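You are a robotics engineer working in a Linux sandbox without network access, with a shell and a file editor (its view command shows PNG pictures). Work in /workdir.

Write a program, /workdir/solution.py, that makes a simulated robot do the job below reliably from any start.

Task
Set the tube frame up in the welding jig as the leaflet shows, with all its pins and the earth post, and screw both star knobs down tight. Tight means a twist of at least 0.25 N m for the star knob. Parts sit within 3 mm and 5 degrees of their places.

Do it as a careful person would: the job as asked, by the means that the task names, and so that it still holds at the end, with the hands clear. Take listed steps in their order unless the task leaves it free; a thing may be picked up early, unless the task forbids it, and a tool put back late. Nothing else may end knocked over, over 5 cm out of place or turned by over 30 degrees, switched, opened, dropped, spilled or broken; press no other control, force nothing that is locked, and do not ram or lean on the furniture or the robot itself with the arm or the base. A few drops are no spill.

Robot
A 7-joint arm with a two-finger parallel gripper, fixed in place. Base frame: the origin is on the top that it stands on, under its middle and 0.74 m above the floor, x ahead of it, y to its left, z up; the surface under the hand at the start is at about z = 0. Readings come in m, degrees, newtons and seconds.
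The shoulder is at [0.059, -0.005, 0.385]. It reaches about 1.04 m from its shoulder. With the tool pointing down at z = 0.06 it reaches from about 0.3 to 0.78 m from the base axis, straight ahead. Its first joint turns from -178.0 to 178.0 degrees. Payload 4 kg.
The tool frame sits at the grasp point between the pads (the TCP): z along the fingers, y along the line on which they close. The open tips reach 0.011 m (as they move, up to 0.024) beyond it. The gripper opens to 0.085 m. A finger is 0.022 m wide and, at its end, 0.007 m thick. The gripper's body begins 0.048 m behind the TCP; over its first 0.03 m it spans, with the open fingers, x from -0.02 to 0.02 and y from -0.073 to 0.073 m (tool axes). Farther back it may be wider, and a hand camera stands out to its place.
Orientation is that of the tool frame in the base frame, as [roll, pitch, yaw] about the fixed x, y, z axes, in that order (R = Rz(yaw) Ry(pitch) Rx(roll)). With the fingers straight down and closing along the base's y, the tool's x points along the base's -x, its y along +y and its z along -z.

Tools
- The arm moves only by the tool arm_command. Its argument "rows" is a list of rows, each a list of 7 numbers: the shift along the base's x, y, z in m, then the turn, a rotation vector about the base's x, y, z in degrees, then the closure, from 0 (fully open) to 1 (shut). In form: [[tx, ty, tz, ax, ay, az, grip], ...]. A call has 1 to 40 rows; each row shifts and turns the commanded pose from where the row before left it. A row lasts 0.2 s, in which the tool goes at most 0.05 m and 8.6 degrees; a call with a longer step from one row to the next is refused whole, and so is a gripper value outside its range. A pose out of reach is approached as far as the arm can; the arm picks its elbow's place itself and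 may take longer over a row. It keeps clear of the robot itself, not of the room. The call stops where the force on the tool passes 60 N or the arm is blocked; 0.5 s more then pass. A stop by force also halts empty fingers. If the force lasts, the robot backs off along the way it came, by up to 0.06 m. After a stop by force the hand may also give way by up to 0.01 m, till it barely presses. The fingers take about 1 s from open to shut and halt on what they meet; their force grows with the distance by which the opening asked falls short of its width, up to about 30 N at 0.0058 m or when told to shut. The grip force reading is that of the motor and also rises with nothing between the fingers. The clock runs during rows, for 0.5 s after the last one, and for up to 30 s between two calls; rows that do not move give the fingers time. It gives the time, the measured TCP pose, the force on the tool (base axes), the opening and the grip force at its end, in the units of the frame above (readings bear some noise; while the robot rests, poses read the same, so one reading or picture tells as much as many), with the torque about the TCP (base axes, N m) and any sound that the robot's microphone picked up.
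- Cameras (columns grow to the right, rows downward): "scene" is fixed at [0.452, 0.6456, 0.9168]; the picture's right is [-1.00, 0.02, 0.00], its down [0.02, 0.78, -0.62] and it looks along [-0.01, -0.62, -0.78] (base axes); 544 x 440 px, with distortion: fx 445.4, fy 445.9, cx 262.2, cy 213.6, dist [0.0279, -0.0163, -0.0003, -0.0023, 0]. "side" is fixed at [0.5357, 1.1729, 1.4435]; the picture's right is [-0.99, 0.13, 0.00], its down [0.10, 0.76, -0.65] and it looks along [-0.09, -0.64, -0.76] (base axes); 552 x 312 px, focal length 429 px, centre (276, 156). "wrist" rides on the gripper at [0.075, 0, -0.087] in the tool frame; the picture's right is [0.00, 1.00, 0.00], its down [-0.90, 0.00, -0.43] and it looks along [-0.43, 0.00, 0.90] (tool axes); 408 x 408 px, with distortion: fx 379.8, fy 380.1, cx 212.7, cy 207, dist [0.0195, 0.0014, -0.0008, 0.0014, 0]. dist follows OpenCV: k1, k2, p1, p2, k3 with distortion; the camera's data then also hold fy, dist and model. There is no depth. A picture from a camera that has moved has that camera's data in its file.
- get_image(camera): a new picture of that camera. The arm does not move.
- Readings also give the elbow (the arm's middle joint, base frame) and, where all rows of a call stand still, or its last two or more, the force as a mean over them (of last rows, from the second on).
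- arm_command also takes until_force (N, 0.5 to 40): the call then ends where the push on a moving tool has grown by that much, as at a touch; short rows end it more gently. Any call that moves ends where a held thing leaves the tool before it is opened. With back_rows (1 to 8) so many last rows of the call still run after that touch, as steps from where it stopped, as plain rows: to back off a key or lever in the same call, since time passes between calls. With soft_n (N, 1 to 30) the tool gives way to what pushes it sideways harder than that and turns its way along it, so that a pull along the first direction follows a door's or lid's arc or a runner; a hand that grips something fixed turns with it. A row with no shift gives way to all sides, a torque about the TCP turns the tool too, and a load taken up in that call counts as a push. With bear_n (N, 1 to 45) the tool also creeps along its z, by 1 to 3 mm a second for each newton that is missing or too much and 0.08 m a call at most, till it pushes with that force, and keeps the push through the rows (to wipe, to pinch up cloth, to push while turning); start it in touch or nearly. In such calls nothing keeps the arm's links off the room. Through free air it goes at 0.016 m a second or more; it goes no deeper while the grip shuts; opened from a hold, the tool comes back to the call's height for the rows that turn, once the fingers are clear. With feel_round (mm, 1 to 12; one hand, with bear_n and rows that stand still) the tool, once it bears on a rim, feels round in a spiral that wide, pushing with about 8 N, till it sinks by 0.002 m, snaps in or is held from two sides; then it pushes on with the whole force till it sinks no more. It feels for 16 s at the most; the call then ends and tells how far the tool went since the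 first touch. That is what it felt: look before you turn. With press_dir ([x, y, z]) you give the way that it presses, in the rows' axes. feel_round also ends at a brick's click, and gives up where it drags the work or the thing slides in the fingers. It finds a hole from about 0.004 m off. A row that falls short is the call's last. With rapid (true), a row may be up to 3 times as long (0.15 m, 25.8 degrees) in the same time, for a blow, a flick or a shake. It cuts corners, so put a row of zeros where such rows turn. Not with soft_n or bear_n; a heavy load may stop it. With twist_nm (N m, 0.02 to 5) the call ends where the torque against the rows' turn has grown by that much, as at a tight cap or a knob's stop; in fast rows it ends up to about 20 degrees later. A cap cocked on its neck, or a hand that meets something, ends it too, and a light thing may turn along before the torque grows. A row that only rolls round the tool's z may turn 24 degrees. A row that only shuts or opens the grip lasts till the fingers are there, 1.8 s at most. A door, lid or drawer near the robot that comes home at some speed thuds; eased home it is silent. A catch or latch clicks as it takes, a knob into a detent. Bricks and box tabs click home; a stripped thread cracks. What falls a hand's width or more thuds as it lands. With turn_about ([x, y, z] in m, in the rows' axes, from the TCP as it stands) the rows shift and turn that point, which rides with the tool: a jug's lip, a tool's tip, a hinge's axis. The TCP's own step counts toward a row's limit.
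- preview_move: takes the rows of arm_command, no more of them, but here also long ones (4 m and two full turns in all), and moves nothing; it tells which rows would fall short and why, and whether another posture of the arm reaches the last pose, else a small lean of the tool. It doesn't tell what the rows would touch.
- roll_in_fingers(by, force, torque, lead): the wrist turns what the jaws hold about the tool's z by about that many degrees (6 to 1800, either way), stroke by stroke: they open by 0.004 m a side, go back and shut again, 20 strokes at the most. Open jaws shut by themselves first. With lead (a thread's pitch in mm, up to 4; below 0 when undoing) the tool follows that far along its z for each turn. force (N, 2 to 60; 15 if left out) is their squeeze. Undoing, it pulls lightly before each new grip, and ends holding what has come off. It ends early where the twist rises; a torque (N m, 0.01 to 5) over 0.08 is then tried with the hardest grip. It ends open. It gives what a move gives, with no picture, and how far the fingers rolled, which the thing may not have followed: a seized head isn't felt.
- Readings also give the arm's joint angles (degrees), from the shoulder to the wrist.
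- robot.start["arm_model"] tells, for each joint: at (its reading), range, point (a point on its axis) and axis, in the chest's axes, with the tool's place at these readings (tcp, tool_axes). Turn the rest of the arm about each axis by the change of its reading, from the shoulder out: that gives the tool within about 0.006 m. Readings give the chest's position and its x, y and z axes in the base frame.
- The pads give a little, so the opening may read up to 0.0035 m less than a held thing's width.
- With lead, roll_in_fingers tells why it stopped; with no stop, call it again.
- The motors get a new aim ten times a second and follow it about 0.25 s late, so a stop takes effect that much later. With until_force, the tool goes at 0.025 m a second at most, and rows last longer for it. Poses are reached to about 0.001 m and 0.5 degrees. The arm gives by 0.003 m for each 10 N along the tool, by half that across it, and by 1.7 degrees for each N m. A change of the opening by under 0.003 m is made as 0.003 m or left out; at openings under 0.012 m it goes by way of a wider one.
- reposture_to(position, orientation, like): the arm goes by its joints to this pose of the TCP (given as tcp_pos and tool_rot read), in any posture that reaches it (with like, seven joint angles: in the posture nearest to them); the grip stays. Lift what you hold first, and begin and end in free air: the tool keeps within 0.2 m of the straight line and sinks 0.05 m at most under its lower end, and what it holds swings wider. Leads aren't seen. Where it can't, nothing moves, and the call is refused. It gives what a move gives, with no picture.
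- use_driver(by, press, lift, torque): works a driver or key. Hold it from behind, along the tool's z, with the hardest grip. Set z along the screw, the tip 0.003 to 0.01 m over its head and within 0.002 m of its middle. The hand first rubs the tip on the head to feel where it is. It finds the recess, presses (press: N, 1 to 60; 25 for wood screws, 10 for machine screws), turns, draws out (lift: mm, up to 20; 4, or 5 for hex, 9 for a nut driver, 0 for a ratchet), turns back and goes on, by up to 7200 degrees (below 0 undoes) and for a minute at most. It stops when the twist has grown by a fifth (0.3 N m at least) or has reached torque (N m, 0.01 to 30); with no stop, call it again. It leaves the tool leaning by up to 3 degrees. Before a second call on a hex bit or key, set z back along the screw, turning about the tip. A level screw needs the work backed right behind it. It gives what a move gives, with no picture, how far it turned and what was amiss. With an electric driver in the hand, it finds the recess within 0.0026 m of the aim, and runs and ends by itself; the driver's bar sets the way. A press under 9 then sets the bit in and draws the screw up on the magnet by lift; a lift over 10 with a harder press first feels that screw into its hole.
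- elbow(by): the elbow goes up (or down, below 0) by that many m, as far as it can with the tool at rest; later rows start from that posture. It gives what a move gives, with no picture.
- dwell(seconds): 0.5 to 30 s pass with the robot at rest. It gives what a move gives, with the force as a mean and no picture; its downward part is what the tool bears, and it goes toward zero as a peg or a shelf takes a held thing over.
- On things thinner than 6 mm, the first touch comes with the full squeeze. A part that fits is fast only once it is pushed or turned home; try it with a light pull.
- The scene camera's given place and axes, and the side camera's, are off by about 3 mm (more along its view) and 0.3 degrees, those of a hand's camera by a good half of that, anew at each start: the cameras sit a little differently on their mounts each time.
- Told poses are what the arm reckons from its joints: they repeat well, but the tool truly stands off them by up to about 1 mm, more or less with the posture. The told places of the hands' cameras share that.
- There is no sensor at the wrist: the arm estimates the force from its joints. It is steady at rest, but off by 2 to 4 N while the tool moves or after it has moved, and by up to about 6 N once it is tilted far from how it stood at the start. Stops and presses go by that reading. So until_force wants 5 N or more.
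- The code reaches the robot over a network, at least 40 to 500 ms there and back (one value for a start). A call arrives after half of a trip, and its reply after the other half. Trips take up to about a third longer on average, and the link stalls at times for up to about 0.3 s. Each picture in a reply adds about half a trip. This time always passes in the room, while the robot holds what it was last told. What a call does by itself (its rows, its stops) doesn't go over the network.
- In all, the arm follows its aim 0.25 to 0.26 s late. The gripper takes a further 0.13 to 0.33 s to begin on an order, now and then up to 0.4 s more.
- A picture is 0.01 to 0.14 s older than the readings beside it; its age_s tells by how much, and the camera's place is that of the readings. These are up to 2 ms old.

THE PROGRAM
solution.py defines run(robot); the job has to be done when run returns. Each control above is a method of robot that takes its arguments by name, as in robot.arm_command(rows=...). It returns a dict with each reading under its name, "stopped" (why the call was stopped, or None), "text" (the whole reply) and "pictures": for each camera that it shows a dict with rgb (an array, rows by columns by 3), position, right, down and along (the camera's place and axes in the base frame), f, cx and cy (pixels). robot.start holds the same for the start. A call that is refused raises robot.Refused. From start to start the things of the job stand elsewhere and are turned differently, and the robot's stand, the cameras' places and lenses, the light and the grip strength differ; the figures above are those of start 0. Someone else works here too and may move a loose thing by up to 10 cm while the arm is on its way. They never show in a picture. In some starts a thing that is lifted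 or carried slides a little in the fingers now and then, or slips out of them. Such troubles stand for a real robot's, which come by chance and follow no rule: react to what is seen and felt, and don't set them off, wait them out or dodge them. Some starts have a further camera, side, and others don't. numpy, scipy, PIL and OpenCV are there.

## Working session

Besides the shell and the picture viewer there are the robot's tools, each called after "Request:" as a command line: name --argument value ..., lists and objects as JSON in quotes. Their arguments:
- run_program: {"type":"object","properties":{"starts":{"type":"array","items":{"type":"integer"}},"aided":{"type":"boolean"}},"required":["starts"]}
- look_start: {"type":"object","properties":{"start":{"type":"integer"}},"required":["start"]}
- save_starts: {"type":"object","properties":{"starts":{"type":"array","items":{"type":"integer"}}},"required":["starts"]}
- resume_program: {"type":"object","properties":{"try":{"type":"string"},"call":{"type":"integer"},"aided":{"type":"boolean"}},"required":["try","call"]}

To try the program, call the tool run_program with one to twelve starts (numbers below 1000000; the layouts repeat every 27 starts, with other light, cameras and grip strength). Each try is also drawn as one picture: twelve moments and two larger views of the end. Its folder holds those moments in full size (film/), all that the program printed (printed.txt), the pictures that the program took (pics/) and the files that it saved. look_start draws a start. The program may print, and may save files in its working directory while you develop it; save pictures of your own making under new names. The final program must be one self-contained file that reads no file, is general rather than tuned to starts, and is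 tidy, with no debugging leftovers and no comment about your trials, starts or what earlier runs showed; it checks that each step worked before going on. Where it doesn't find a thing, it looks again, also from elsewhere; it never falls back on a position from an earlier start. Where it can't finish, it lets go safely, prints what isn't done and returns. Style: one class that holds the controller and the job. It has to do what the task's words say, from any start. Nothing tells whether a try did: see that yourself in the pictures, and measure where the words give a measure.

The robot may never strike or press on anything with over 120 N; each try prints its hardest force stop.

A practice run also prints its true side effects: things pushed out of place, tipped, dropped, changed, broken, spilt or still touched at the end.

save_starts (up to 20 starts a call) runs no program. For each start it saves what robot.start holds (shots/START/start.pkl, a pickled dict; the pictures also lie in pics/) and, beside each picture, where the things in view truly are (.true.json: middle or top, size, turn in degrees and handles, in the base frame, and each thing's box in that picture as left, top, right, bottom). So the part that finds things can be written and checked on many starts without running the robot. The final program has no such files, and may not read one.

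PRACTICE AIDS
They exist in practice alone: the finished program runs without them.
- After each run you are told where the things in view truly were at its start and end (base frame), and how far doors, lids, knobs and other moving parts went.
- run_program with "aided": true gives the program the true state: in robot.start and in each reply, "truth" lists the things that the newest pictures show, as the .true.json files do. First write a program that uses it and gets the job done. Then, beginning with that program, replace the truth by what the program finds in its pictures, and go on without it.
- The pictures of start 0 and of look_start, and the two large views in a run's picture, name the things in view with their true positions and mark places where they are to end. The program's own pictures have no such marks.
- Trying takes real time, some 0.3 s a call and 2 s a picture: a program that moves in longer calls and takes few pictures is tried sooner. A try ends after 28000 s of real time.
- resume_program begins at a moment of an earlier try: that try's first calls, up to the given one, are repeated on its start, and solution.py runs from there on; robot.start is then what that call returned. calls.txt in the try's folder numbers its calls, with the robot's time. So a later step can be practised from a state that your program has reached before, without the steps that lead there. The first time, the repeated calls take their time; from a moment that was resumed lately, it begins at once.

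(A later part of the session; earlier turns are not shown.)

```bash
cd /workdir && cat src/d_view.py src/e_fit.py
```

```text
    # ------------------------------------------------------------------ pictures

    @staticmethod
    def told_camera(picture):
        camera = pose(picture["position"])
        axes = np.array([picture["right"], picture["down"], picture["along"]]).T
        camera[:3, :3] = Rotation.from_matrix(axes).as_matrix()
        return camera

    def make_view(self, picture, on_hand):
        """A picture with its camera. A hand camera's view also keeps the tool's pose."""
        view = Record(rgb=np.asarray(picture["rgb"], np.float32), gap=self.gap, slopes=None, classes=None,
                      tool=self.tool if on_hand else None,
                      camera=self.tool @ self.mount if on_hand else self.told_camera(picture),
                      focal=np.array([picture["f"], picture.get("fy", picture["f"])]),
                      centre=np.array([picture["cx"], picture["cy"]]),
                      dist=np.array(picture.get("dist", np.zeros(5)), float))
        view.open = self.finger_mask(view)
        return view

    def snap(self, camera="wrist"):
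        picture = self.robot.get_image(camera=camera)["pictures"][camera]
        return self.make_view(picture, camera == "wrist")

    @staticmethod
    def project(view, points, camera=None):
        """Pixels of points; those outside the lens's field land far off the picture."""
        local = carry(invert(view.camera if camera is None else camera), points)
        depth = np.maximum(local[..., 2], 1e-4)
        x, y = local[..., 0] / depth, local[..., 1] / depth
        k1, k2, p1, p2, k3 = view.dist
        r2 = np.minimum(x * x + y * y, 1.0)
        swell = 1 + r2 * (k1 + r2 * (k2 + r2 * k3))
        bent = np.stack([x * swell + 2 * p1 * x * y + p2 * (r2 + 2 * x * x),
                         y * swell + p1 * (r2 + 2 * y * y) + 2 * p2 * x * y], -1)
        return (bent * view.focal + view.centre).clip(-5000, 5000)

    @staticmethod
    def cast(view, pixels, height):
        """Where the rays through pixels meet a level plane."""
        matrix = np.array([[view.focal[0], 0, view.centre[0]], [0, view.focal[1], view.centre[1]],
                           [0, 0, 1]])
        flat = cv2.undistortPoints(np.asarray(pixels, float).reshape(-1, 1, 2), matrix, view.dist)
        rays = np.c_[flat[:, 0], np.ones(len(flat))] @ view.camera[:3, :3].T
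        eye = view.camera[:3, 3]
        return eye + rays * ((height - eye[2]) / np.minimum(rays[:, 2], -1e-6))[:, None]

    @staticmethod
    def sample(image, pixels, outside=0.0):
        """An image's values at pixels, given as rows x columns x 2."""
        pixels = pixels.astype(np.float32)
        return cv2.remap(image, pixels[..., 0], pixels[..., 1], cv2.INTER_LINEAR,
                         borderMode=cv2.BORDER_CONSTANT, borderValue=(outside,) * 4)

    @staticmethod
    def grid(frame, low, high, step, height):
        """A level grid of points, rows along a frame's y and columns along its x."""
        x, y = np.meshgrid(np.arange(low[0], high[0], step), np.arange(low[1], high[1], step))
        points = carry(frame, np.stack([x, y, np.zeros_like(x)], -1))
        points[..., 2] = height
        return points

    def camera_at(self, target, distance, side, slant):
        """The tool pose whose camera looks at a target, slanted from above towards a bearing.

        The camera's bracket points towards that bearing too.
        """
        camera = pose(target, side, slant) @ pose((0, 0, distance), yaw=-90, roll=180)
        return camera @ invert(self.mount)

    @staticmethod
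    def hidden(points, eye, solids):
        """Which points a solid hides from an eye."""
        shut = np.zeros(len(points), bool)
        for solid in solids:
            at_eye = (solid[:, :3] @ eye + solid[:, 3])[:, None]
            at_point = solid[:, :3] @ points.T + solid[:, 3:]
            if ((at_eye > 0) & (at_point > 0)).any(0).all():
                continue
            change = at_eye - at_point
            crossing = at_eye / np.where(np.abs(change) < 1e-12, 1e-12, change)
            enters = np.where(change > -1e-12, crossing, 0).max(0).clip(0, None)
            leaves = np.where(change > -1e-12, 1, crossing).min(0).clip(None, 1)
            shut |= enters < leaves
        return shut

    def finger_boxes(self, gap):
        """The two fingers as boxes in the tool frame, each by its lowest and highest corner."""
        boxes = np.array([((-11, 0, -38), (11, 7.5, 0)), ((-8, 0, -38), (8, 14, -6)),
                          ((-15, 0, -52), (15, 32, -38)), ((-20, -12, -70), (20, 32, -52))])
        boxes = boxes * MM + (0, gap / 2, self.tip_reach(gap))
        return np.sort(np.vstack([boxes, boxes * (1, -1, 1)]), 1)

    def finger_solids(self, view):
        return [self.box(low, high, view.tool) for low, high in self.finger_boxes(view.gap)]

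    def finger_mask(self, view):
        """1 where a picture shows the room, 0 where it shows the robot's fingers."""
        mask = np.ones(view.rgb.shape[:2], np.uint8)
        if view.tool is None:
            return mask
        for box in self.finger_boxes(view.gap):
            pixels = self.project(view, carry(view.tool, list(itertools.product(*box.T))))
            cv2.fillConvexPoly(mask, cv2.convexHull(np.round(pixels).astype(np.int32)), 0)
        return cv2.erode(mask, np.ones((9, 9) if self.calibrated else (19, 19)))

    def in_sight(self, view, points, solids=(), masked=True):
        """Which points a view shows."""
        shape, points = points.shape[:-1], points.reshape(-1, 3)
        pixels = np.round(self.project(view, points)).astype(int)
        seen = ((pixels > 2) & (pixels < np.array(view.open.shape[::-1]) - 3)).all(1)
        if masked:
            seen[seen] = view.open[pixels[seen, 1], pixels[seen, 0]] > 0
        if seen.any():
            seen[seen] = ~self.hidden(points[seen], view.camera[:3, 3], solids)
        return seen.reshape(shape)

    def foresee(self, tool):
        """The view that the open hand would have at a tool pose, without its picture."""
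        return Record(**{**vars(self.first_view), "tool": tool, "camera": tool @ self.mount})

    def vantages(self, target, distance, slants=(0, 12, -12, 25, -25), without=(), unlike=()):
        """Tool poses for a look at a target, the handiest first; not from directions used before."""
        options = list(itertools.product(range(0, 360, 20), slants))
        tools = np.array([self.camera_at(target, distance, *option) for option in options])
        fine = self.in_reach(tools)
        if fine.any():
            fine[fine] = self.clearance(tools[fine], self.moving_balls(), self.airspace()) > 0.022
        solids = self.obstacles(without, False)
        round_it = target + 0.012 * np.array([heading(angle) for angle in range(0, 360, 60)])
        found = []
        for tool, (_, slant) in zip(tools[fine], np.array(options)[fine]):
            eye = (tool @ self.mount)[:3, 3]
            _, costs = self.easiest(tool, self.reading["joint angles"])
            if len(costs):
                cost = costs[0] + 0.12 * abs(slant - slants[0]) + 8 * self.hidden(round_it, eye, solids).mean()
                for other in unlike:
                    apart = math.degrees(norm(unit(eye - target) - unit(other.camera[:3, 3] - target)))
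                    cost += 0.3 * max(0, 25 - apart)
                found.append((cost, tool))
        return [tool for _, tool in sorted(found, key=lambda entry: entry[0])]

    def look_from(self, tools):
        """A picture from the first of these tool poses that the arm gets to."""
        for tool in tools[:4]:
            try:
                self.travel(tool)
            except Setback:
                continue
            return self.snap()
        raise Setback("found no place to look from")

    # ------------------------------------------------------------------ the jig and the table

    def spot_jig(self, views):
        """The jig's rough pose from the pattern of its yellow rings, or None."""
        step = 0.002
        points = self.grid(np.eye(4), (-0.4, -0.9), (0.9, 0.9), step, JIG_SIZE[2])
        flats = [self.sample(view.rgb, self.project(view, points)) for view in views]
        radius = np.hypot(*np.mgrid[-13:14, -13:14]) * step

        def ringed(image):
            ring, round_it, hole = [cv2.filter2D(image, -1, (mask / mask.sum()).astype(np.float32))
                                    for mask in ((radius > 0.0105) & (radius < 0.0165),
                                                 (radius > 0.02) & (radius < 0.025), radius < 0.007)]
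            return ring - np.maximum(round_it, hole)

        yellow = np.max([ringed(flat[..., :2].mean(-1) - flat[..., 2]) for flat in flats], 0)
        red = np.max([ringed(flat[..., 0] - flat[..., 1]) for flat in flats], 0)
        peaks = (yellow == cv2.dilate(yellow, np.ones((15, 15)))) & (yellow > 12)
        rings = points[peaks][np.argsort(-yellow[peaks])[:12]]
        pattern = np.c_[np.vstack([OUTER_PINS, INNER_PINS]), np.zeros(8)]
        best, best_score = None, 5.0
        for (a, b), (c, d) in itertools.product(itertools.permutations(rings, 2),
                                                itertools.combinations(pattern, 2)):
            if abs(norm(b - a) - norm(d - c)) > 0.008 or norm(d - c) < 0.19:
                continue
            jig = pose((a + b) / 2, bearing(b - a) - bearing(d - c)) @ pose(-(c + d) / 2)
            misses = norm(carry(jig, pattern)[:, None] - rings).min(1)
            cell = (carry(jig, [*EARTH_HOLE, 0]) - points[0, 0])[:2] / step
            redness = self.sample(red, cell[None, None])[0, 0]
            score = np.exp(-(misses / 0.006) ** 2).sum() + min(redness, 50) / 100
            if redness > 8 and score > best_score:
                best, best_score = jig, score
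        return best

    def find_table(self, views):
        """The table top as a solid: the wood round the jig, squared to the jig."""
        step, low = 0.005, np.array([-1.1, -0.9])
        points = self.grid(self.jig.pose, low, -low, step, 0.0)
        wood = np.zeros(points.shape[:2], np.uint8)
        for view in views:
            red, green, blue = np.moveaxis(self.sample(view.rgb, self.project(view, points)), -1, 0)
            wood |= (red > green) & (green > 1.17 * blue) & (red > 1.4 * blue + 5)
        wood = cv2.morphologyEx(wood, cv2.MORPH_OPEN, np.ones((5, 5)))
        _, labels, stats, _ = cv2.connectedComponentsWithStats(cv2.dilate(wood, np.ones((13, 13))))
        rows, columns = np.nonzero(wood & (labels == 1 + np.argmax(stats[1:, cv2.CC_STAT_AREA])))
        first, last = np.percentile(np.c_[columns, rows], (0.3, 99.7), axis=0) * step + low
        return self.box((*first, -1), (*last, 2), self.jig.pose)

    def on_table(self, points, margin=0.0):
        return (points @ self.table[2:6, :3].T + self.table[2:6, 3]).max(-1) < -margin

    def survey_poses(self, known=(), distance=0.46, slants=(0, 12, -12, 25, -25)):
        """Tool poses from which the hand camera sees what the known views leave of the table."""
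        step = 0.02
        cells = self.grid(self.jig.pose, (-1.1, -0.9), (1.1, 0.9), step, 0.025)
        solids = self.furniture()
        wanted = self.on_table(cells, 0.02) & (norm(cells - self.shoulder * (1, 1, 0)) < 1.0)
        covers = self.distance(cells.reshape(1, -1, 3) + UP * 0.01, np.zeros(cells.size // 3), solids)
        wanted &= covers.reshape(wanted.shape) > 0.005

        def strike(view):
            rays = unit(view.camera[:3, 3] - cells)
            wanted[self.in_sight(view, cells, solids) & (rays[..., 2] > 0.8)] = False

        for view in known:
            strike(view)
        found = []
        disc = cv2.getStructuringElement(cv2.MORPH_ELLIPSE, (19, 19)).astype(np.float32)
        for _ in range(24):
            gain = cv2.filter2D(wanted.astype(np.float32), -1, disc, borderType=cv2.BORDER_CONSTANT)
            if gain.max() < 9:
                break
            near = wanted & (norm(cells - cells.reshape(-1, 3)[np.argmax(gain)]) < 0.19)
            tools = self.vantages(cells[near].mean(0), distance, slants, self.things)
            before = wanted.sum()
            if tools:
                strike(self.foresee(tools[0]))
            if before - wanted.sum() >= 6:
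                found.append(tools[:4])
            else:
                wanted &= ~near
        return sorted(found, key=lambda tools: bearing(tools[0][:3, 3] - self.shoulder))


    # ------------------------------------------------------------------ fitting shapes to pictures

    def contours(self, kind, eye):
        """Points and tangents of the edges that a thing shows to an eye, in its own frame."""
        def loop(points):
            return np.c_[points, unit(np.roll(points, -1, 0) - np.roll(points, 1, 0))]

        def circle(radius, z, centre=(0, 0), spacing=1.5 * MM):
            angles = np.linspace(0, 2 * np.pi, max(16, int(2 * np.pi * radius / spacing)), False)
            return loop(np.c_[np.cos(angles), np.sin(angles), 0 * angles] * radius + (*centre, z))

        def stretch(a, b, spacing=1.5 * MM):
            count = min(40, int(norm(np.subtract(b, a)) / spacing))
            points = np.linspace(a, b, count + 2)[1:-1]
            return np.c_[points, np.tile(unit(np.subtract(b, a)), (count, 1))]

        def ring_of(corners):
            return [stretch(a, b) for a, b in zip(corners, np.roll(corners, -1, 0))]

        body = self.solids(kind, np.eye(4), min)
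        if kind == "jig":
            edges = [circle(HOLE_RADIUS, 0, hole, 3 * MM) for hole in HOLES]
            edges += [circle(radius, 0, hole, 3 * MM) for radius in RING_RADII
                      for hole in np.vstack([OUTER_PINS, INNER_PINS, EARTH_HOLE])]
        elif kind == "knob":
            angles = np.linspace(0, 2 * np.pi, 84, False)
            radii = STAR_RADIUS - STAR_DEPTH * (1 - np.cos(angles * LOBES)) / 2
            star = np.c_[np.cos(angles), np.sin(angles), 0 * angles] * radii[:, None]
            (_, low), (_, high) = PROFILES[kind][-2:]
            edges = [loop(star + UP * low), loop(star + UP * high), circle(BORE_RADIUS, high, spacing=MM)]
            body = [self.drum(STAR_RADIUS - STAR_DEPTH / 2, low, high)]
        elif kind in PROFILES:
            edges = [circle(radius, z) for radius, z in PROFILES[kind]]
            for (radius, low), (other, high) in itertools.pairwise(PROFILES[kind]):
                if radius == other and norm(eye[:2]) > 0.3 * abs(eye[2] - high) + radius:
                    for side in (-1, 1):
                        foot = radius * heading(bearing(eye) + side * math.degrees(math.acos(radius / norm(eye[:2]))))
                        edges.append(stretch(foot + UP * low, foot + UP * high))
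        elif kind == "leaflet":
            edges = ring_of(np.c_[np.array([-1, 1, 1, -1]) * EASEL_WIDTH / 2, EASEL[[5, 5, 4, 4]]])
            body = []
        else:
            height = BLOCKS[kind][2]
            corners, body = np.c_[self.outline(kind), np.zeros(4)], []
            edges = ring_of(corners + UP * height)
            for side in edges[::2] if kind in TUBES else []:
                side[:, 2] -= TUBE_CORNER
            for a, b in (corners[[1, 2]], corners[[3, 0]]) if kind != "rack" else ():
                if np.cross(b - a, UP) @ (eye - a) > 0.1 * norm(b - a) * norm(eye - a):
                    face = np.array([a + UP * height, a, b, b + UP * height])
                    edges += ring_of(face)[:3]
                    if kind in TUBES:
                        edges += ring_of(face + (face.mean(0) - face) * 2 * TUBE_WALL / height)
            holes = {"bar": [(0, 0)], "rack": RACK_HOLES}.get(kind, [])
            edges += [circle(BORE_RADIUS if kind == "bar" else HOLE_RADIUS, height, hole, MM) for hole in holes]
        edges = np.vstack(edges)
        edges = edges[~self.hidden(edges[:, :3], eye, [solid + (0, 0, 0, 0.5 * MM) for solid in body])]
        return edges[:, :3], edges[:, 3:]

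    def shown_edges(self, view, kind, frame, solids=(), held=False):
        """A thing's edge points that a view shows, in its own frame, and their normals in the picture."""
        points, tangents = self.contours(kind, carry(invert(frame), view.camera[:3, 3]))
        if held:
            seen = self.in_sight(view, carry(frame, points), self.finger_solids(view), masked=False)
        else:
            seen = self.in_sight(view, carry(frame, points), solids)
        points, tangents = points[seen], tangents[seen]
        along = unit(self.project(view, carry(frame, points + 1e-4 * tangents))
                     - self.project(view, carry(frame, points)))
        return points, along[:, ::-1] * (1, -1)

    def edge_strength(self, view, pixels, normals):
        """How strongly the colour changes across edges, at pixels given as edges x trials x 2."""
        if view.slopes is None:
            smooth = cv2.GaussianBlur(view.rgb, (0, 0), 0.7)
            view.slopes = [cv2.Scharr(smooth, -1, *way, scale=1 / 32) for way in ((1, 0), (0, 1))]
        by_x, by_y = [self.sample(slope, pixels) for slope in view.slopes]
        x, y = normals.T[:, :, None, None]
        return (norm(by_x * x + by_y * y) - 0.7 * norm(by_y * x - by_x * y)).clip(0, None)

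    def likeness(self, kind, frames, views, solids=(), held=False, like=None):
        """For some poses much like one, the share of a thing's edges that the views bear out."""
        frames = np.asarray(frames).reshape(-1, 4, 4)
        total, count = np.zeros(len(frames)), 0
        for view in views:
            points, normals = self.shown_edges(view, kind, frames[0] if like is None else like, solids, held)
            if len(points):
                moved = np.einsum("fij,pj->pfi", frames[:, :3, :3], points) + frames[:, :3, 3]
                strength = self.edge_strength(view, self.project(view, moved), normals)
                total += (strength / (strength + 8)).sum(0)
                count += len(points)
        return total / (count + 10)

    def edge_equations(self, view, kind, frame, reach, solids=(), held=False):
        """Normal equations for the twist that lays a thing's edges on those in a picture."""
        points, normals = self.shown_edges(view, kind, frame, solids, held)
        if len(points) < 8:
            return np.zeros((6, 6)), np.zeros(6)
        pixels = self.project(view, carry(frame, points))
        offsets = np.arange(-2 * reach - 1, 2 * reach + 1.01, 0.5)
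        trials = pixels[:, None] + offsets[:, None] * normals[:, None]
        strength = self.edge_strength(view, trials, normals)
        strength = cv2.GaussianBlur(strength, (5, 1), 1.0)
        left, middle, right = strength[:, :-2], strength[:, 1:-1], strength[:, 2:]
        merit = (middle >= left) * (middle > right) * middle / (middle + 12)
        rows, best = np.arange(len(points)), np.argmax(merit * np.exp(-(offsets[1:-1] / reach) ** 2 / 2), 1)
        left, middle, right = left[rows, best], middle[rows, best], right[rows, best]
        misses = offsets[best + 1] + 0.25 * (right - left) / np.maximum(2 * middle - left - right, 1e-3)
        weights = (merit[rows, best] > 0) * middle ** 2 / (middle ** 2 + 36) / (1 + (misses / (0.6 * reach)) ** 2) ** 2
        misses = np.where(weights > 0, misses, 0)
        slopes = np.array([((self.project(view, carry(frame @ twisted(step), points)) - pixels) * normals).sum(1)
                           for step in np.eye(6) * 1e-5]) * 1e5
        return (slopes * weights) @ slopes.T, (slopes * weights) @ misses

    def fit(self, kind, frame, views, loose, solids=(), held=False, reaches=(3, 2, 1.5, 1, 1), expected=None):
        """The pose near a given one, within a leeway of the expected one, that fits the views best."""
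        start = frame if expected is None else expected
        for reach in reaches:
            matrix, vector = loose, -loose @ twist_of(invert(start) @ frame)
            for view in views:
                more = self.edge_equations(view, kind, frame, reach, solids, held)
                matrix, vector = matrix + more[0], vector + more[1]
            frame = frame @ twisted(np.linalg.solve(matrix, vector))
        return frame

    def best_shift(self, kind, frame, views, span, step, solids=()):
        """The level shift of a pose, up to a span, at which the views bear out most edges."""
        steps = np.arange(-round(span / step), round(span / step) + 1) * step
        frames = [shifted(frame, (x, y, 0)) for x in steps for y in steps]
        return frames[int(np.argmax(self.likeness(kind, frames, views, solids, like=frame)))]

    def calibrate(self, views):
        """Finds the jig's pose and how the hand camera sits on its mount, from views of the holes."""
        for _ in range(3):
            matrix = block_diag(leeway(20, 20, 5, 0, 0, 5), leeway(2, 2, 2, 0.3, 0.3, 0.3))
            vector = -matrix @ np.r_[np.zeros(6), twist_of(invert(self.told_mount) @ self.mount)]
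            for view in views:
                if len(self.shown_edges(view, "jig", self.jig.pose)[0]) < 200:
                    continue
                seen = self.best_shift("jig", self.jig.pose, [view], 0.008, 0.001)
                seen = self.fit("jig", seen, [view], leeway(5, 5, 5, 1, 1, 1), reaches=(2, 1.5, 1, 1))
                sureness = self.edge_equations(view, "jig", seen, 1)[0] + np.eye(6)
                arm = leeway(0.4, 0.4, 0.4, 0.05, 0.05, 0.05, invert(self.jig.pose) @ view.tool)
                spread = np.linalg.inv(sureness) + np.linalg.inv(arm)
                effect = np.c_[np.eye(6), -adjoint(invert(self.jig.pose) @ view.camera)]
                weighed = effect.T @ np.linalg.inv(spread)
                matrix += weighed @ effect
                vector += weighed @ twist_of(invert(self.jig.pose) @ seen)
            change = np.linalg.solve(matrix, vector)
            self.jig.pose = self.jig.pose @ twisted(change[:6])
            self.mount = self.mount @ twisted(change[6:])
            for view in views:
                view.camera = view.tool @ self.mount
        self.level = self.jig.pose[2, 3] - JIG_SIZE[2]
        self.calibrated = True
        for view in views:
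            view.open = self.finger_mask(view)
```

```bash
cd /workdir && cat src/f_find.py
```

```text
    # ------------------------------------------------------------------ finding things

    @staticmethod
    def tints(view):
        """For each pixel: log ratios of blue to red and of green to red, and the red itself."""
        red, green, blue = np.moveaxis(cv2.GaussianBlur(view.rgb, (0, 0), 0.6) + 8, -1, 0)
        return np.stack([np.log(blue / red), np.log(green / red), red], -1)

    def table_pixels(self, view, solids):
        """Which pixels of a view show the table's plane, with no finger or solid before it."""
        height, width = view.open.shape
        pixels = np.stack(np.meshgrid(np.arange(0.5, width, 2), np.arange(0.5, height, 2)), -1)
        points = self.cast(view, pixels, self.level + 0.001)
        bare = self.on_table(points) & ~self.hidden(points, view.camera[:3, 3], solids)
        bare = cv2.resize(bare.reshape(pixels.shape[:2]).astype(np.uint8), (width, height))
        return (cv2.erode(bare, np.ones((3, 3))) & view.open).astype(np.float32)

    def learn_wood(self, views):
        solids = self.obstacles()
        tints = np.vstack([self.tints(view)[self.table_pixels(view, solids) > 0] for view in views])
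        self.wood = np.median(tints[tints[:, 0] < np.percentile(tints[:, 0], 80)], 0)

    def classify(self, view):
        """For each pixel, from 0 to 1: how far it is neutral, blue, copper, and anything but wood."""
        if view.classes is None:
            cool, green, red = np.moveaxis(self.tints(view) - self.wood * (1, 1, 0), -1, 0)
            wood = (np.abs(cool) < 0.15) & (view.open > 0)
            shade = red / (np.median(red[wood]) if wood.mean() > 0.03 else self.wood[2])

            def ramp(values, zero, one):
                return ((values - zero) / (one - zero)).clip(0, 1)

            blue, copper = ramp(cool, 0.85, 1.15), ramp(-green, 0.13, 0.25)
            neutral = np.maximum(ramp(cool, 0.13, 0.33), ramp(shade, 0.4, 0.3)) * (1 - blue)
            view.classes = np.float32([neutral, blue, copper, np.max([neutral, blue, copper], 0)])
        return view.classes

    def section(self, views, masks, points, colour):
        """The views' evidence for a colour at points in space, from -1 (against) to 1."""
        total, weights = 0, 0
        for view, mask in zip(views, masks):
            pixels, rays = self.project(view, points), view.camera[:3, 3] - points
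            weight = self.sample(mask, pixels) * unit(rays)[..., 2] ** 8 * (0.4 / norm(rays)) ** 2
            total = total + weight * (2 * self.sample(self.classify(view)[colour], pixels) - 1)
            weights = weights + weight
        return ((total - 0.003) / (weights + 0.01)).astype(np.float32)

    def resting(self, kind, attitude):
        """A thing's pose in a level frame on the surface under its middle."""
        if kind not in ATTITUDES:
            return np.eye(4)
        pitch, (girth, height) = ATTITUDES[kind][attitude][0], PROFILES[kind].max(0)
        return pose((0, 0, girth if attitude == "lying" else height / 2), pitch=pitch) @ pose((0, 0, -height / 2))

    def template(self, kind, attitude, yaw, step):
        """A kernel that is positive on what shows of a thing from above and negative round it."""
        if kind in ATTITUDES:
            half = np.array(ATTITUDES[kind][attitude][2:]) * MM
        else:
            half = BLOCKS[kind][:2] / 2 if kind in BLOCKS else np.array([EASEL_WIDTH, EASEL[1, 0]]) / 2
        cells = math.ceil((norm(half) + 6 * step) / step)
        points = np.stack(np.meshgrid(*[np.arange(-cells, cells + 1) * step] * 2), -1)
        x, y = np.moveaxis(points @ pose(yaw=yaw)[:2, :2], -1, 0)
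        beside, beyond = np.abs(y) - half[1], np.abs(x) - half[0]
        if kind == "rack":
            beside = beyond = norm(np.stack([x, y], -1)[:, :, None] - RACK_HOLES).min(-1) - HOLE_RADIUS + step
        elif kind in MITRED:
            beyond = (beyond + half[1] - y) / math.sqrt(2)
        elif half[0] == half[1]:
            beside = beyond = np.hypot(x, y) - half[0]
        outside = np.maximum(beside, beyond)
        band = (outside > 1.5 * step) & (outside < 5 * step)
        inside, ends = outside < 0, band & (beside < 0)
        rim = band / band.sum()
        if ends.any():
            rim = (rim + ends / ends.sum()) / 2
        return ((inside / inside.sum() - rim) / 2).astype(np.float32)

    def sightings(self, kind, views, masks, centre, span, count):
        """Likely poses of a kind of thing on the table near a place, with scores, the best first."""
        step = 0.005 if kind == "leaflet" else 0.002
        colour = {"bar": BLUE, "post": COPPER, "rack": FOREIGN, "leaflet": FOREIGN}.get(kind, NEUTRAL)
        found = []
        for attitude in ATTITUDES.get(kind, ["upright"]):
            if kind in ATTITUDES:
                height, turns = ATTITUDES[kind][attitude][1] * MM, range(0, 180 if attitude == "lying" else 1, 15)
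            else:
                height, turns = BLOCKS.get(kind, EASEL[0])[-1], range(0, 360 if kind in MITRED else 180, 3)
            points = self.grid(centre, -np.array(span), span, step, self.level + height)
            evidence = self.section(views, masks, points, colour)
            best, best_turn = np.full(evidence.shape, -9, np.float32), np.zeros(evidence.shape)
            for turn in turns:
                score = cv2.filter2D(evidence, -1, self.template(kind, attitude, turn, step),
                                     borderType=cv2.BORDER_CONSTANT)
                best_turn[score > best] = turn
                best = np.maximum(best, score)
            peaks = (best == cv2.dilate(best, np.ones((11, 11)))) & (best > 0.3)
            for index in np.argsort(-best[peaks])[:count]:
                place = points[peaks][index] - UP * height
                base = pose(place, bearing(centre[:, 0]) + best_turn[peaks][index])
                found.append(self.settle(kind, attitude, base, views))
                found[-1].score += best[peaks][index]
        return sorted(found, key=lambda sighting: -sighting.score)

    def settle(self, kind, attitude, base, views):
        """Fits a thing that rests on a level frame to the views that show it."""
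        solids = self.furniture()
        turns = [0]
        if kind == "leaflet":
            away = (base[:3, 3] - self.jig.pose[:3, 3]) @ base[:3, 1] > 0
            base = base @ pose(yaw=0 if away else 180) @ pose((0, -EASEL[1, 0] / 2))
            solids = self.stand()
        elif attitude == "lying":
            turns = [0, 180]
        elif kind == "knob":
            turns = np.arange(4) * 90 / LOBES
        views = [view for view in views if self.in_sight(view, carry(base, self.skin(kind)), solids).any()]
        rest = self.resting(kind, attitude)
        loose = leeway(5, 5, 0, 0, 0, 8, invert(rest))
        span = 0.03 if kind == "leaflet" else 0.006
        best = None
        for turn in turns:
            frame = self.best_shift(kind, base @ pose(yaw=turn) @ rest, views, span, span / 5, solids)
            frame = self.fit(kind, frame, views, loose, solids)
            edges = self.likeness(kind, frame, views, solids)[0]
            if best is None or edges > best.score:
                best = new_thing(kind, frame, attitude, 0.01 if kind == "leaflet" else 0.0015, edges)
        return best

    def overlap(self, thing, other):
        """Whether two things would take up the same room."""
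        if norm(thing.pose[:3, 3] - other.pose[:3, 3]) > 0.4:
            return False
        for a, b in ((thing, other), (other, thing)):
            skin = self.skin(a.kind)
            core = carry(a.pose, np.vstack([skin, (skin + skin.mean(0)) / 2]))
            if self.distance(core[None], np.zeros(len(core)), self.solids(b.kind, b.pose), False).min() < -0.003:
                return True
        return False

    def seat_in_rack(self, thing, views):
        """Refits a pin or post that was seen over one of the rack's holes as standing in it."""
        for rack in [other for other in self.things if other.kind == "rack"]:
            holes = carry(rack.pose, np.c_[RACK_HOLES, np.full(len(RACK_HOLES), BLOCKS["rack"][2] - SHANK)])
            apart = norm((holes - thing.pose[:3, 3])[:, :2])
            if thing.kind in ("pin", "post") and thing.attitude != "lying" and apart.min() < 0.008:
                blob = thing.score - self.likeness(thing.kind, thing.pose, views, self.furniture())[0]
                seated = self.settle(thing.kind, "upright", pose(holes[np.argmin(apart)]), views)
                seated.score, seated.racked = seated.score + blob, True
                return seated
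        return thing

    def take_stock(self, views, wanted, near=None, within=None):
        """Finds up to so many things of each kind on the table, apart from those already known."""
        if near is None:
            centre, span = self.jig.pose, np.abs(self.table[[3, 4], 3] + self.table[[3, 4], :3] @ self.jig.pose[:3, 3]) + 0.06
        else:
            centre, span = pose(near), np.full(2, within)
        masks = [self.table_pixels(view, self.furniture()) for view in views]
        found = [self.seat_in_rack(sighting, views) for kind, count in wanted.items()
                 for sighting in self.sightings(kind, views, masks, centre, span, count + 3)]
        taken = []
        for thing in sorted(found, key=lambda sighting: -sighting.score):
            others = [other for other in self.things + taken if not (thing.racked and other.kind == "rack")]
            room_for_more = sum(other.kind == thing.kind for other in taken) < wanted[thing.kind]
            sure = thing.score > (0.95 if thing.kind in ("pin", "knob", "long", "short", "cross") else 0.75)
            if sure and room_for_more and not any(self.overlap(thing, other) for other in others):
                taken.append(thing)
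        return taken

    def look_round(self, poses):
        views = []
        for tools in poses:
            try:
                views.append(self.look_from(tools))
            except Setback:
                continue
        return views

    def find_jig(self):
        """Looks for the jig in front of the robot, then to either side."""
        views = []
        for side in (0, 35, -35, 70, -70):
            target = self.shoulder * (1, 1, 0) + heading(side) * 0.3
            views += self.look_round([[self.camera_at(target, 0.48, side, 12)]])
            found = self.spot_jig(views) if views else None
            if found is not None:
                self.jig = new_thing("jig", found)
                return views
        raise Setback("the jig was not found")

    def survey(self):
        """Finds the jig, the table, the leaflet, the rack and the parts."""
        views = self.find_jig()
        scene = self.make_view(self.robot.start["pictures"]["scene"], False)
        self.table = self.find_table([scene] + views)
        behind = new_thing("unseen", shifted(self.jig.pose, -UP * JIG_SIZE[2]))
        self.things = [self.jig, behind]
        views += self.look_round(self.survey_poses(views))
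        self.things = [self.jig]
        self.calibrate(views)
        self.learn_wood(views)
        self.things += self.take_stock(views, {"leaflet": 1}) or [behind]
        middle = self.jig.pose[:3, 3]
        out = bearing(middle - self.shoulder)
        slanted = self.look_round([[self.camera_at(middle + heading(out) * 0.04, 0.26, out + side + more, 27)
                                    for more in (0, -side / 4)] for side in (110, 0, -110)])
        views += slanted
        self.calibrate(views)
        self.things += self.take_stock(views, {"rack": 1})
        self.things += self.take_stock(views, PARTS)
        return views

    def relocate(self, thing, view, within):
        """Updates a part from a view that should show it near its known place. Tells whether it did."""
        known, base = self.things, self.base_of(thing)
        self.things = [other for other in known if other is not thing]
        found = self.take_stock([view], {thing.kind: 1}, base[:3, 3], within + norm(self.skin(thing.kind)).max())
        self.things = known
        unmoved = self.settle(thing.kind, thing.attitude, base, [view])
        unmoved.racked = thing.racked
        if unmoved.score > 0.42:
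            unmoved.score += 0.7
            found.append(unmoved)
        if found:
            vars(thing).update(vars(max(found, key=lambda sighting: sighting.score)))
        return bool(found)

    def missing(self, counts):
        """How many things of each kind are not accounted for."""
        known = [thing.kind for thing in self.things + [self.held] if thing]
        return {kind: count - known.count(kind) for kind, count in counts.items() if count > known.count(kind)}

    def review(self, views):
        """Replaces what is known of the loose things in full view by what the views show."""
        solids = self.furniture()

        def shown(thing):
            top = carry(thing.pose, self.skin(thing.kind)) * (1, 1, 0) + UP * (self.level + 0.025)
            return any(self.in_sight(view, top, solids).all() for view in views)

        self.things = [thing for thing in self.things if thing.seat or thing.kind not in (*PARTS, "rack") or not shown(thing)]
        for counts in ({"rack": 1}, PARTS):
            self.things += self.take_stock(views, self.missing(counts))

    def look_again(self, place):
        """Looks down on a place from two directions and updates what is known of the things there."""
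        target, views = np.array([*place[:2], self.level + 0.02]), []
        for distance in (0.44, 0.36, 0.3):
            if len(views) < 2:
                views += self.look_round([self.vantages(target, distance, without=self.things, unlike=views)])
        self.review(views)
        return views
```

```bash
cd /workdir && cat src/g_plan.py
```

```text
    # ------------------------------------------------------------------ planning

    def base_of(self, thing):
        """The level frame under the middle of a resting thing."""
        return thing.pose @ invert(self.resting(thing.kind, thing.attitude))

    @staticmethod
    def likewise(kind, attitude):
        """The turns about the vertical after which a resting part is the same to the fingers."""
        if kind in MITRED or attitude == "lying":
            return [0]
        if kind == "knob":
            return np.arange(LOBES) * 360 / LOBES
        return range(0, 360, 15 if kind in PROFILES else 180)

    @staticmethod
    def spins(kind, attitude):
        """The turns about its own axis with which a part may be set down."""
        return range(0, 360, 15) if kind in PROFILES and attitude != "lying" else [0]

    def grip_pose(self, width, place, low, yaw, tilt):
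        """The tool's pose over a part's base; a tilt above 0 raises the camera's side."""
        corner = -np.clip(tilt / 5, -9, 9) * MM
        rise = (0.011 - abs(corner)) * math.sin(math.radians(abs(tilt)))
        return pose((place, 0, low + rise), yaw, -tilt, 180) @ pose((-corner, 0, -self.tip_reach(width)))

    def grips(self, kind, attitude):
        """Ways to grip a resting part, the liked ones first."""
        width, places, lows = GRIPS[kind, attitude]
        own = self.solids(kind, self.resting(kind, attitude))
        body = self.hand_balls(width * MM + 0.008)
        body, found = body[body[:, 3] > 0], []
        for (rank, place), (depth, low), yaw, tilt in itertools.product(
                enumerate(places), enumerate(lows), (0, 180), TILTS):
            tool = self.grip_pose(width * MM, place * MM, low * MM, yaw, tilt)
            end_unseen = kind in ("short", "cross") and place * tool[0, 0] <= 0
            cost = 0.25 * ((rank + 1) // 2) + 0.8 * depth + (tilt / 22) ** 2 + end_unseen
            cost += 0.3 * (tilt != 0) + 0.01 * max(-tilt, 0)
            if abs(tilt) < 20 or self.clearance(tool, body, own, False)[0] > 0:
                found.append(Record(cost=cost, width=width * MM, tool=tool, place=place, yaw=yaw, tilt=tilt))
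        return sorted(found, key=lambda grip: grip.cost)

    def strain(self, tool):
        """How awkward the arm is at a tool pose and when it hovers over it."""
        key = tool.round(3).tobytes()
        if key not in self.ease:
            costs = [self.easiest(shifted(tool, UP * rise))[1] for rise in (0, HOVER)]
            self.ease[key] = max(cost[0] if len(cost) else np.inf for cost in costs)
        return self.ease[key]

    def way_in(self, tools, costs, width, margins, solids, bound):
        """The cheapest of some tool poses that the hand can come down to: cost, index, opening."""
        tools, costs = np.array(tools), np.array(costs, float)
        lifted = tools + pose(UP * HOVER) - np.eye(4)
        options = np.nonzero(self.in_reach(tools) & self.in_reach(lifted) & (costs < bound))[0]
        if len(options):
            options = options[self.clearance(tools[options], self.hand_balls(width), []) > 0.001]
        best = None
        for index in options:
            if costs[index] >= bound:
                continue
            cost = costs[index] + self.strain(tools[index]) / 2
            path = [shifted(tools[index], UP * rise * MM) for rise in (0, 7, 15, 25, 40, 60, 85)]
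            for rank, margin in enumerate(margins):
                if cost + 0.3 * rank ** 1.5 < bound:
                    room = self.clearance(path, self.hand_balls(width + 2 * margin * MM), solids, False).min()
                    total = cost + 0.3 * rank ** 1.5 + 300 * max(0, 0.006 - room)
                    if room > 0.0005 and total < bound:
                        best, bound = (total, index, width + 2 * margin * MM), total
        return best

    def way_out(self, thing, tool, width, solids):
        """Tool poses that take a gripped part up from where it rests, round any overhang."""
        load = self.load_balls(thing.kind, invert(tool) @ thing.pose)
        balls = np.vstack([self.hand_balls(width), load])
        outward = bearing(thing.pose[:3, 3] - self.shoulder)
        slides = [(rise, heading(outward + side) * length) for length in (0.03, 0.06, 0.09, 0.12)
                  for rise in (0.032, 0.004) for side in (0, 30, -30, 60, -60, 90, -90)]
        for rise, slide in [(HOVER / 2, 0 * UP)] + slides:
            corners = [UP * 0.003, UP * rise, UP * rise + slide, UP * HOVER + slide]
            path = [shifted(tool, shift) for a, b in itertools.pairwise(corners) for shift in np.linspace(a, b, 7)]
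            room = self.clearance(path, balls, solids, False)
            if room.min() >= min(room[0] - 0.0005, 0.005) and self.in_reach(path).all():
                return [shifted(tool, shift) for shift in corners[1 if slide.any() else 3:]]
        return None

    def plan_move(self, thing, goals, bound=np.inf, fits=lambda grip: True):
        """The cheapest way to bring a part to one of some goals, given as cost and pose, or None."""
        solids = self.obstacles([thing])
        bare = self.obstacles([thing] + [other for other in self.things if thing.racked and other.kind == "rack"], False)
        rest, best = self.resting(thing.kind, thing.attitude), None
        bases = [self.base_of(thing) @ pose(yaw=turn) for turn in self.likewise(thing.kind, thing.attitude)]
        for grip in filter(fits, self.grips(thing.kind, thing.attitude)):
            if grip.cost >= bound:
                break
            pick = self.way_in([base @ grip.tool for base in bases], [grip.cost] * len(bases), grip.width,
                               (9, 6, 4, 2.5), solids, bound)
            if pick is None:
                continue
            in_hand = invert(grip.tool) @ rest
            place = self.way_in([goal @ invert(in_hand) for _, goal in goals],
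                                [pick[0] + extra for extra, _ in goals], grip.width, (4, 2.5), solids, bound)
            if place is None:
                continue
            tool = bases[pick[1]] @ grip.tool
            lift = self.way_out(thing, tool, grip.width, bare)
            if lift is not None:
                bound = place[0]
                best = Record(cost=bound, thing=thing, tool=tool, width=grip.width, opening=pick[2], lift=lift,
                              in_hand=in_hand, goal=goals[place[1]][1], release=place[2], seat=None)
        return best

    def plan_stroke(self, seated):
        """The longest stroke that the arm can turn a seated knob by: first pose, angle, hand's tilt."""
        width, _, (low,) = GRIPS["knob", "upright"]
        balls, solids = self.hand_balls((width + 12) * MM), self.obstacles()
        outward = bearing(seated[:3, 3] - self.shoulder)
        for (lobes, tilt), middle in itertools.product(((5, 0), (3, 0), (2, -10), (2, -17), (1, -17)), (0, 40, -40)):
            sweep, grip = lobes * 360 / LOBES, self.grip_pose(width * MM, 0, low * MM, 0, tilt)
            knobs = [pose(seated[:3, 3], outward + middle + turn)
                     for turn in np.linspace(sweep / 2, -sweep / 2, 3 * lobes + 1)]
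            tools = [knob @ grip for knob in knobs]
            if all(np.isfinite(self.strain(tool)) for tool in tools) and self.clearance(tools, balls, solids).min() > 0.003:
                return knobs[0], sweep, tilt
        raise Setback("there is no room to turn it")

    def plan_seating(self, thing, seat, bound=np.inf):
        """A way to bring a part straight to its seat. A pin may be let go a little above it."""
        if thing.attitude != "upright":
            return None
        seated, sweep = self.jig.pose @ seat.pose, None
        if thing.kind == "knob":
            first, sweep, tilt = self.plan_stroke(seated)
            plan = self.plan_move(thing, [(0, first)], bound, lambda grip: (grip.yaw, grip.tilt) == (0, tilt))
        elif thing.kind in PROFILES:
            plan = self.plan_move(thing, [(0.4 * drop, shifted(seated @ pose(yaw=turn), UP * drop * MM))
                                          for drop in (0, 3, 6, 9) for turn in range(0, 360, 15)], bound)
        else:
            goals = [(0, seated @ pose(yaw=turn)) for turn in self.likewise(thing.kind, "upright")]
            plan = self.plan_move(thing, goals, bound, lambda grip: thing.kind != "bar" or grip.place == 0)
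        if plan is not None:
            plan.seat, plan.attitude, plan.sweep = seat, "upright", sweep
        return plan

    def free_spots(self, thing, attitude):
        """The part as it might rest at clear, handy spots of the table, the best first."""
        cells = self.grid(self.jig.pose, (-0.9, -0.7), (0.9, 0.7), 0.03, self.level).reshape(-1, 3)
        reach = norm((cells - self.shoulder)[:, :2])
        cells = cells[self.on_table(cells, 0.07) & (reach > 0.3) & (reach < 0.66)]
        solids, skin = self.obstacles([thing]), self.skin(thing.kind)
        rest = self.resting(thing.kind, attitude)
        found = []
        for turn in (0, 45, -45, 90, -90, 180) if attitude == "lying" or thing.kind in BLOCKS else (0,):
            frames = np.array([pose(cell, bearing(cell - self.shoulder) + 180 + turn) @ rest for cell in cells])
            balls = np.vstack([np.c_[skin[::3], np.zeros(len(skin[::3]))], (*skin.mean(0), 0.05)])
            room = np.min([self.clearance(frames + pose(UP * rise) - np.eye(4), balls, solids, False)
                           for rise in (0, 0.06)], 0)
            costs = 40 * (0.05 - room) + 3 * norm(cells - thing.pose[:3, 3]) + abs(turn) / 200
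            found += [(cost, frame) for cost, frame in zip(costs[room > 0], frames[room > 0])]
        spots = []
        for _, frame in sorted(found, key=lambda entry: entry[0]):
            if sum(norm(frame[:3, 3] - spot.pose[:3, 3]) < 0.09 for spot in spots) < 2 and len(spots) < 14:
                spots.append(Record(**{**vars(thing), "attitude": attitude, "pose": frame, "racked": False}))
        return spots

    def plan_shift(self, thing, attitude, seat, depth):
        """A way to set a part down on the table so that it can be taken on from there."""
        for spot in self.free_spots(thing, attitude):
            plan = self.plan_move(thing, [(0, spot.pose @ pose(yaw=turn)) for turn in self.spins(thing.kind, attitude)])
            if plan is None:
                continue
            known = self.things
            self.things = [spot if other is thing else other for other in known]
            onward = self.plan_seating(spot, seat) or self.plan_turning(spot, seat, depth - 1)
            self.things = known
            if onward is not None:
                plan.attitude, plan.cost = attitude, plan.cost + onward.cost + 2
                return plan
        return None

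    def plan_turning(self, thing, seat, depth=2):
        """A way to bring a part a quarter turn nearer to upright."""
        if thing.attitude == "upright" or depth < 1:
            return None
        return self.plan_shift(thing, "upright" if thing.attitude == "lying" else "lying", seat, depth)

    def plan(self, parts, seat):
        """The best next move towards a seat for one of some parts: straight there, or to the table."""
        best = None
        for part in sorted(parts, key=lambda part: norm(part.pose[:3, 3] - self.jig.pose[:3, 3])):
            if best is None or best.cost > 1.5:
                best = self.plan_seating(part, seat, best.cost - 0.2 if best else 12) or best
        for part in parts:
            if best is None or best.cost > 4:
                other = self.plan_turning(part, seat) or self.plan_shift(part, part.attitude, seat, 3)
                if other is not None and (best is None or other.cost < best.cost):
                    best = other
        return best
```

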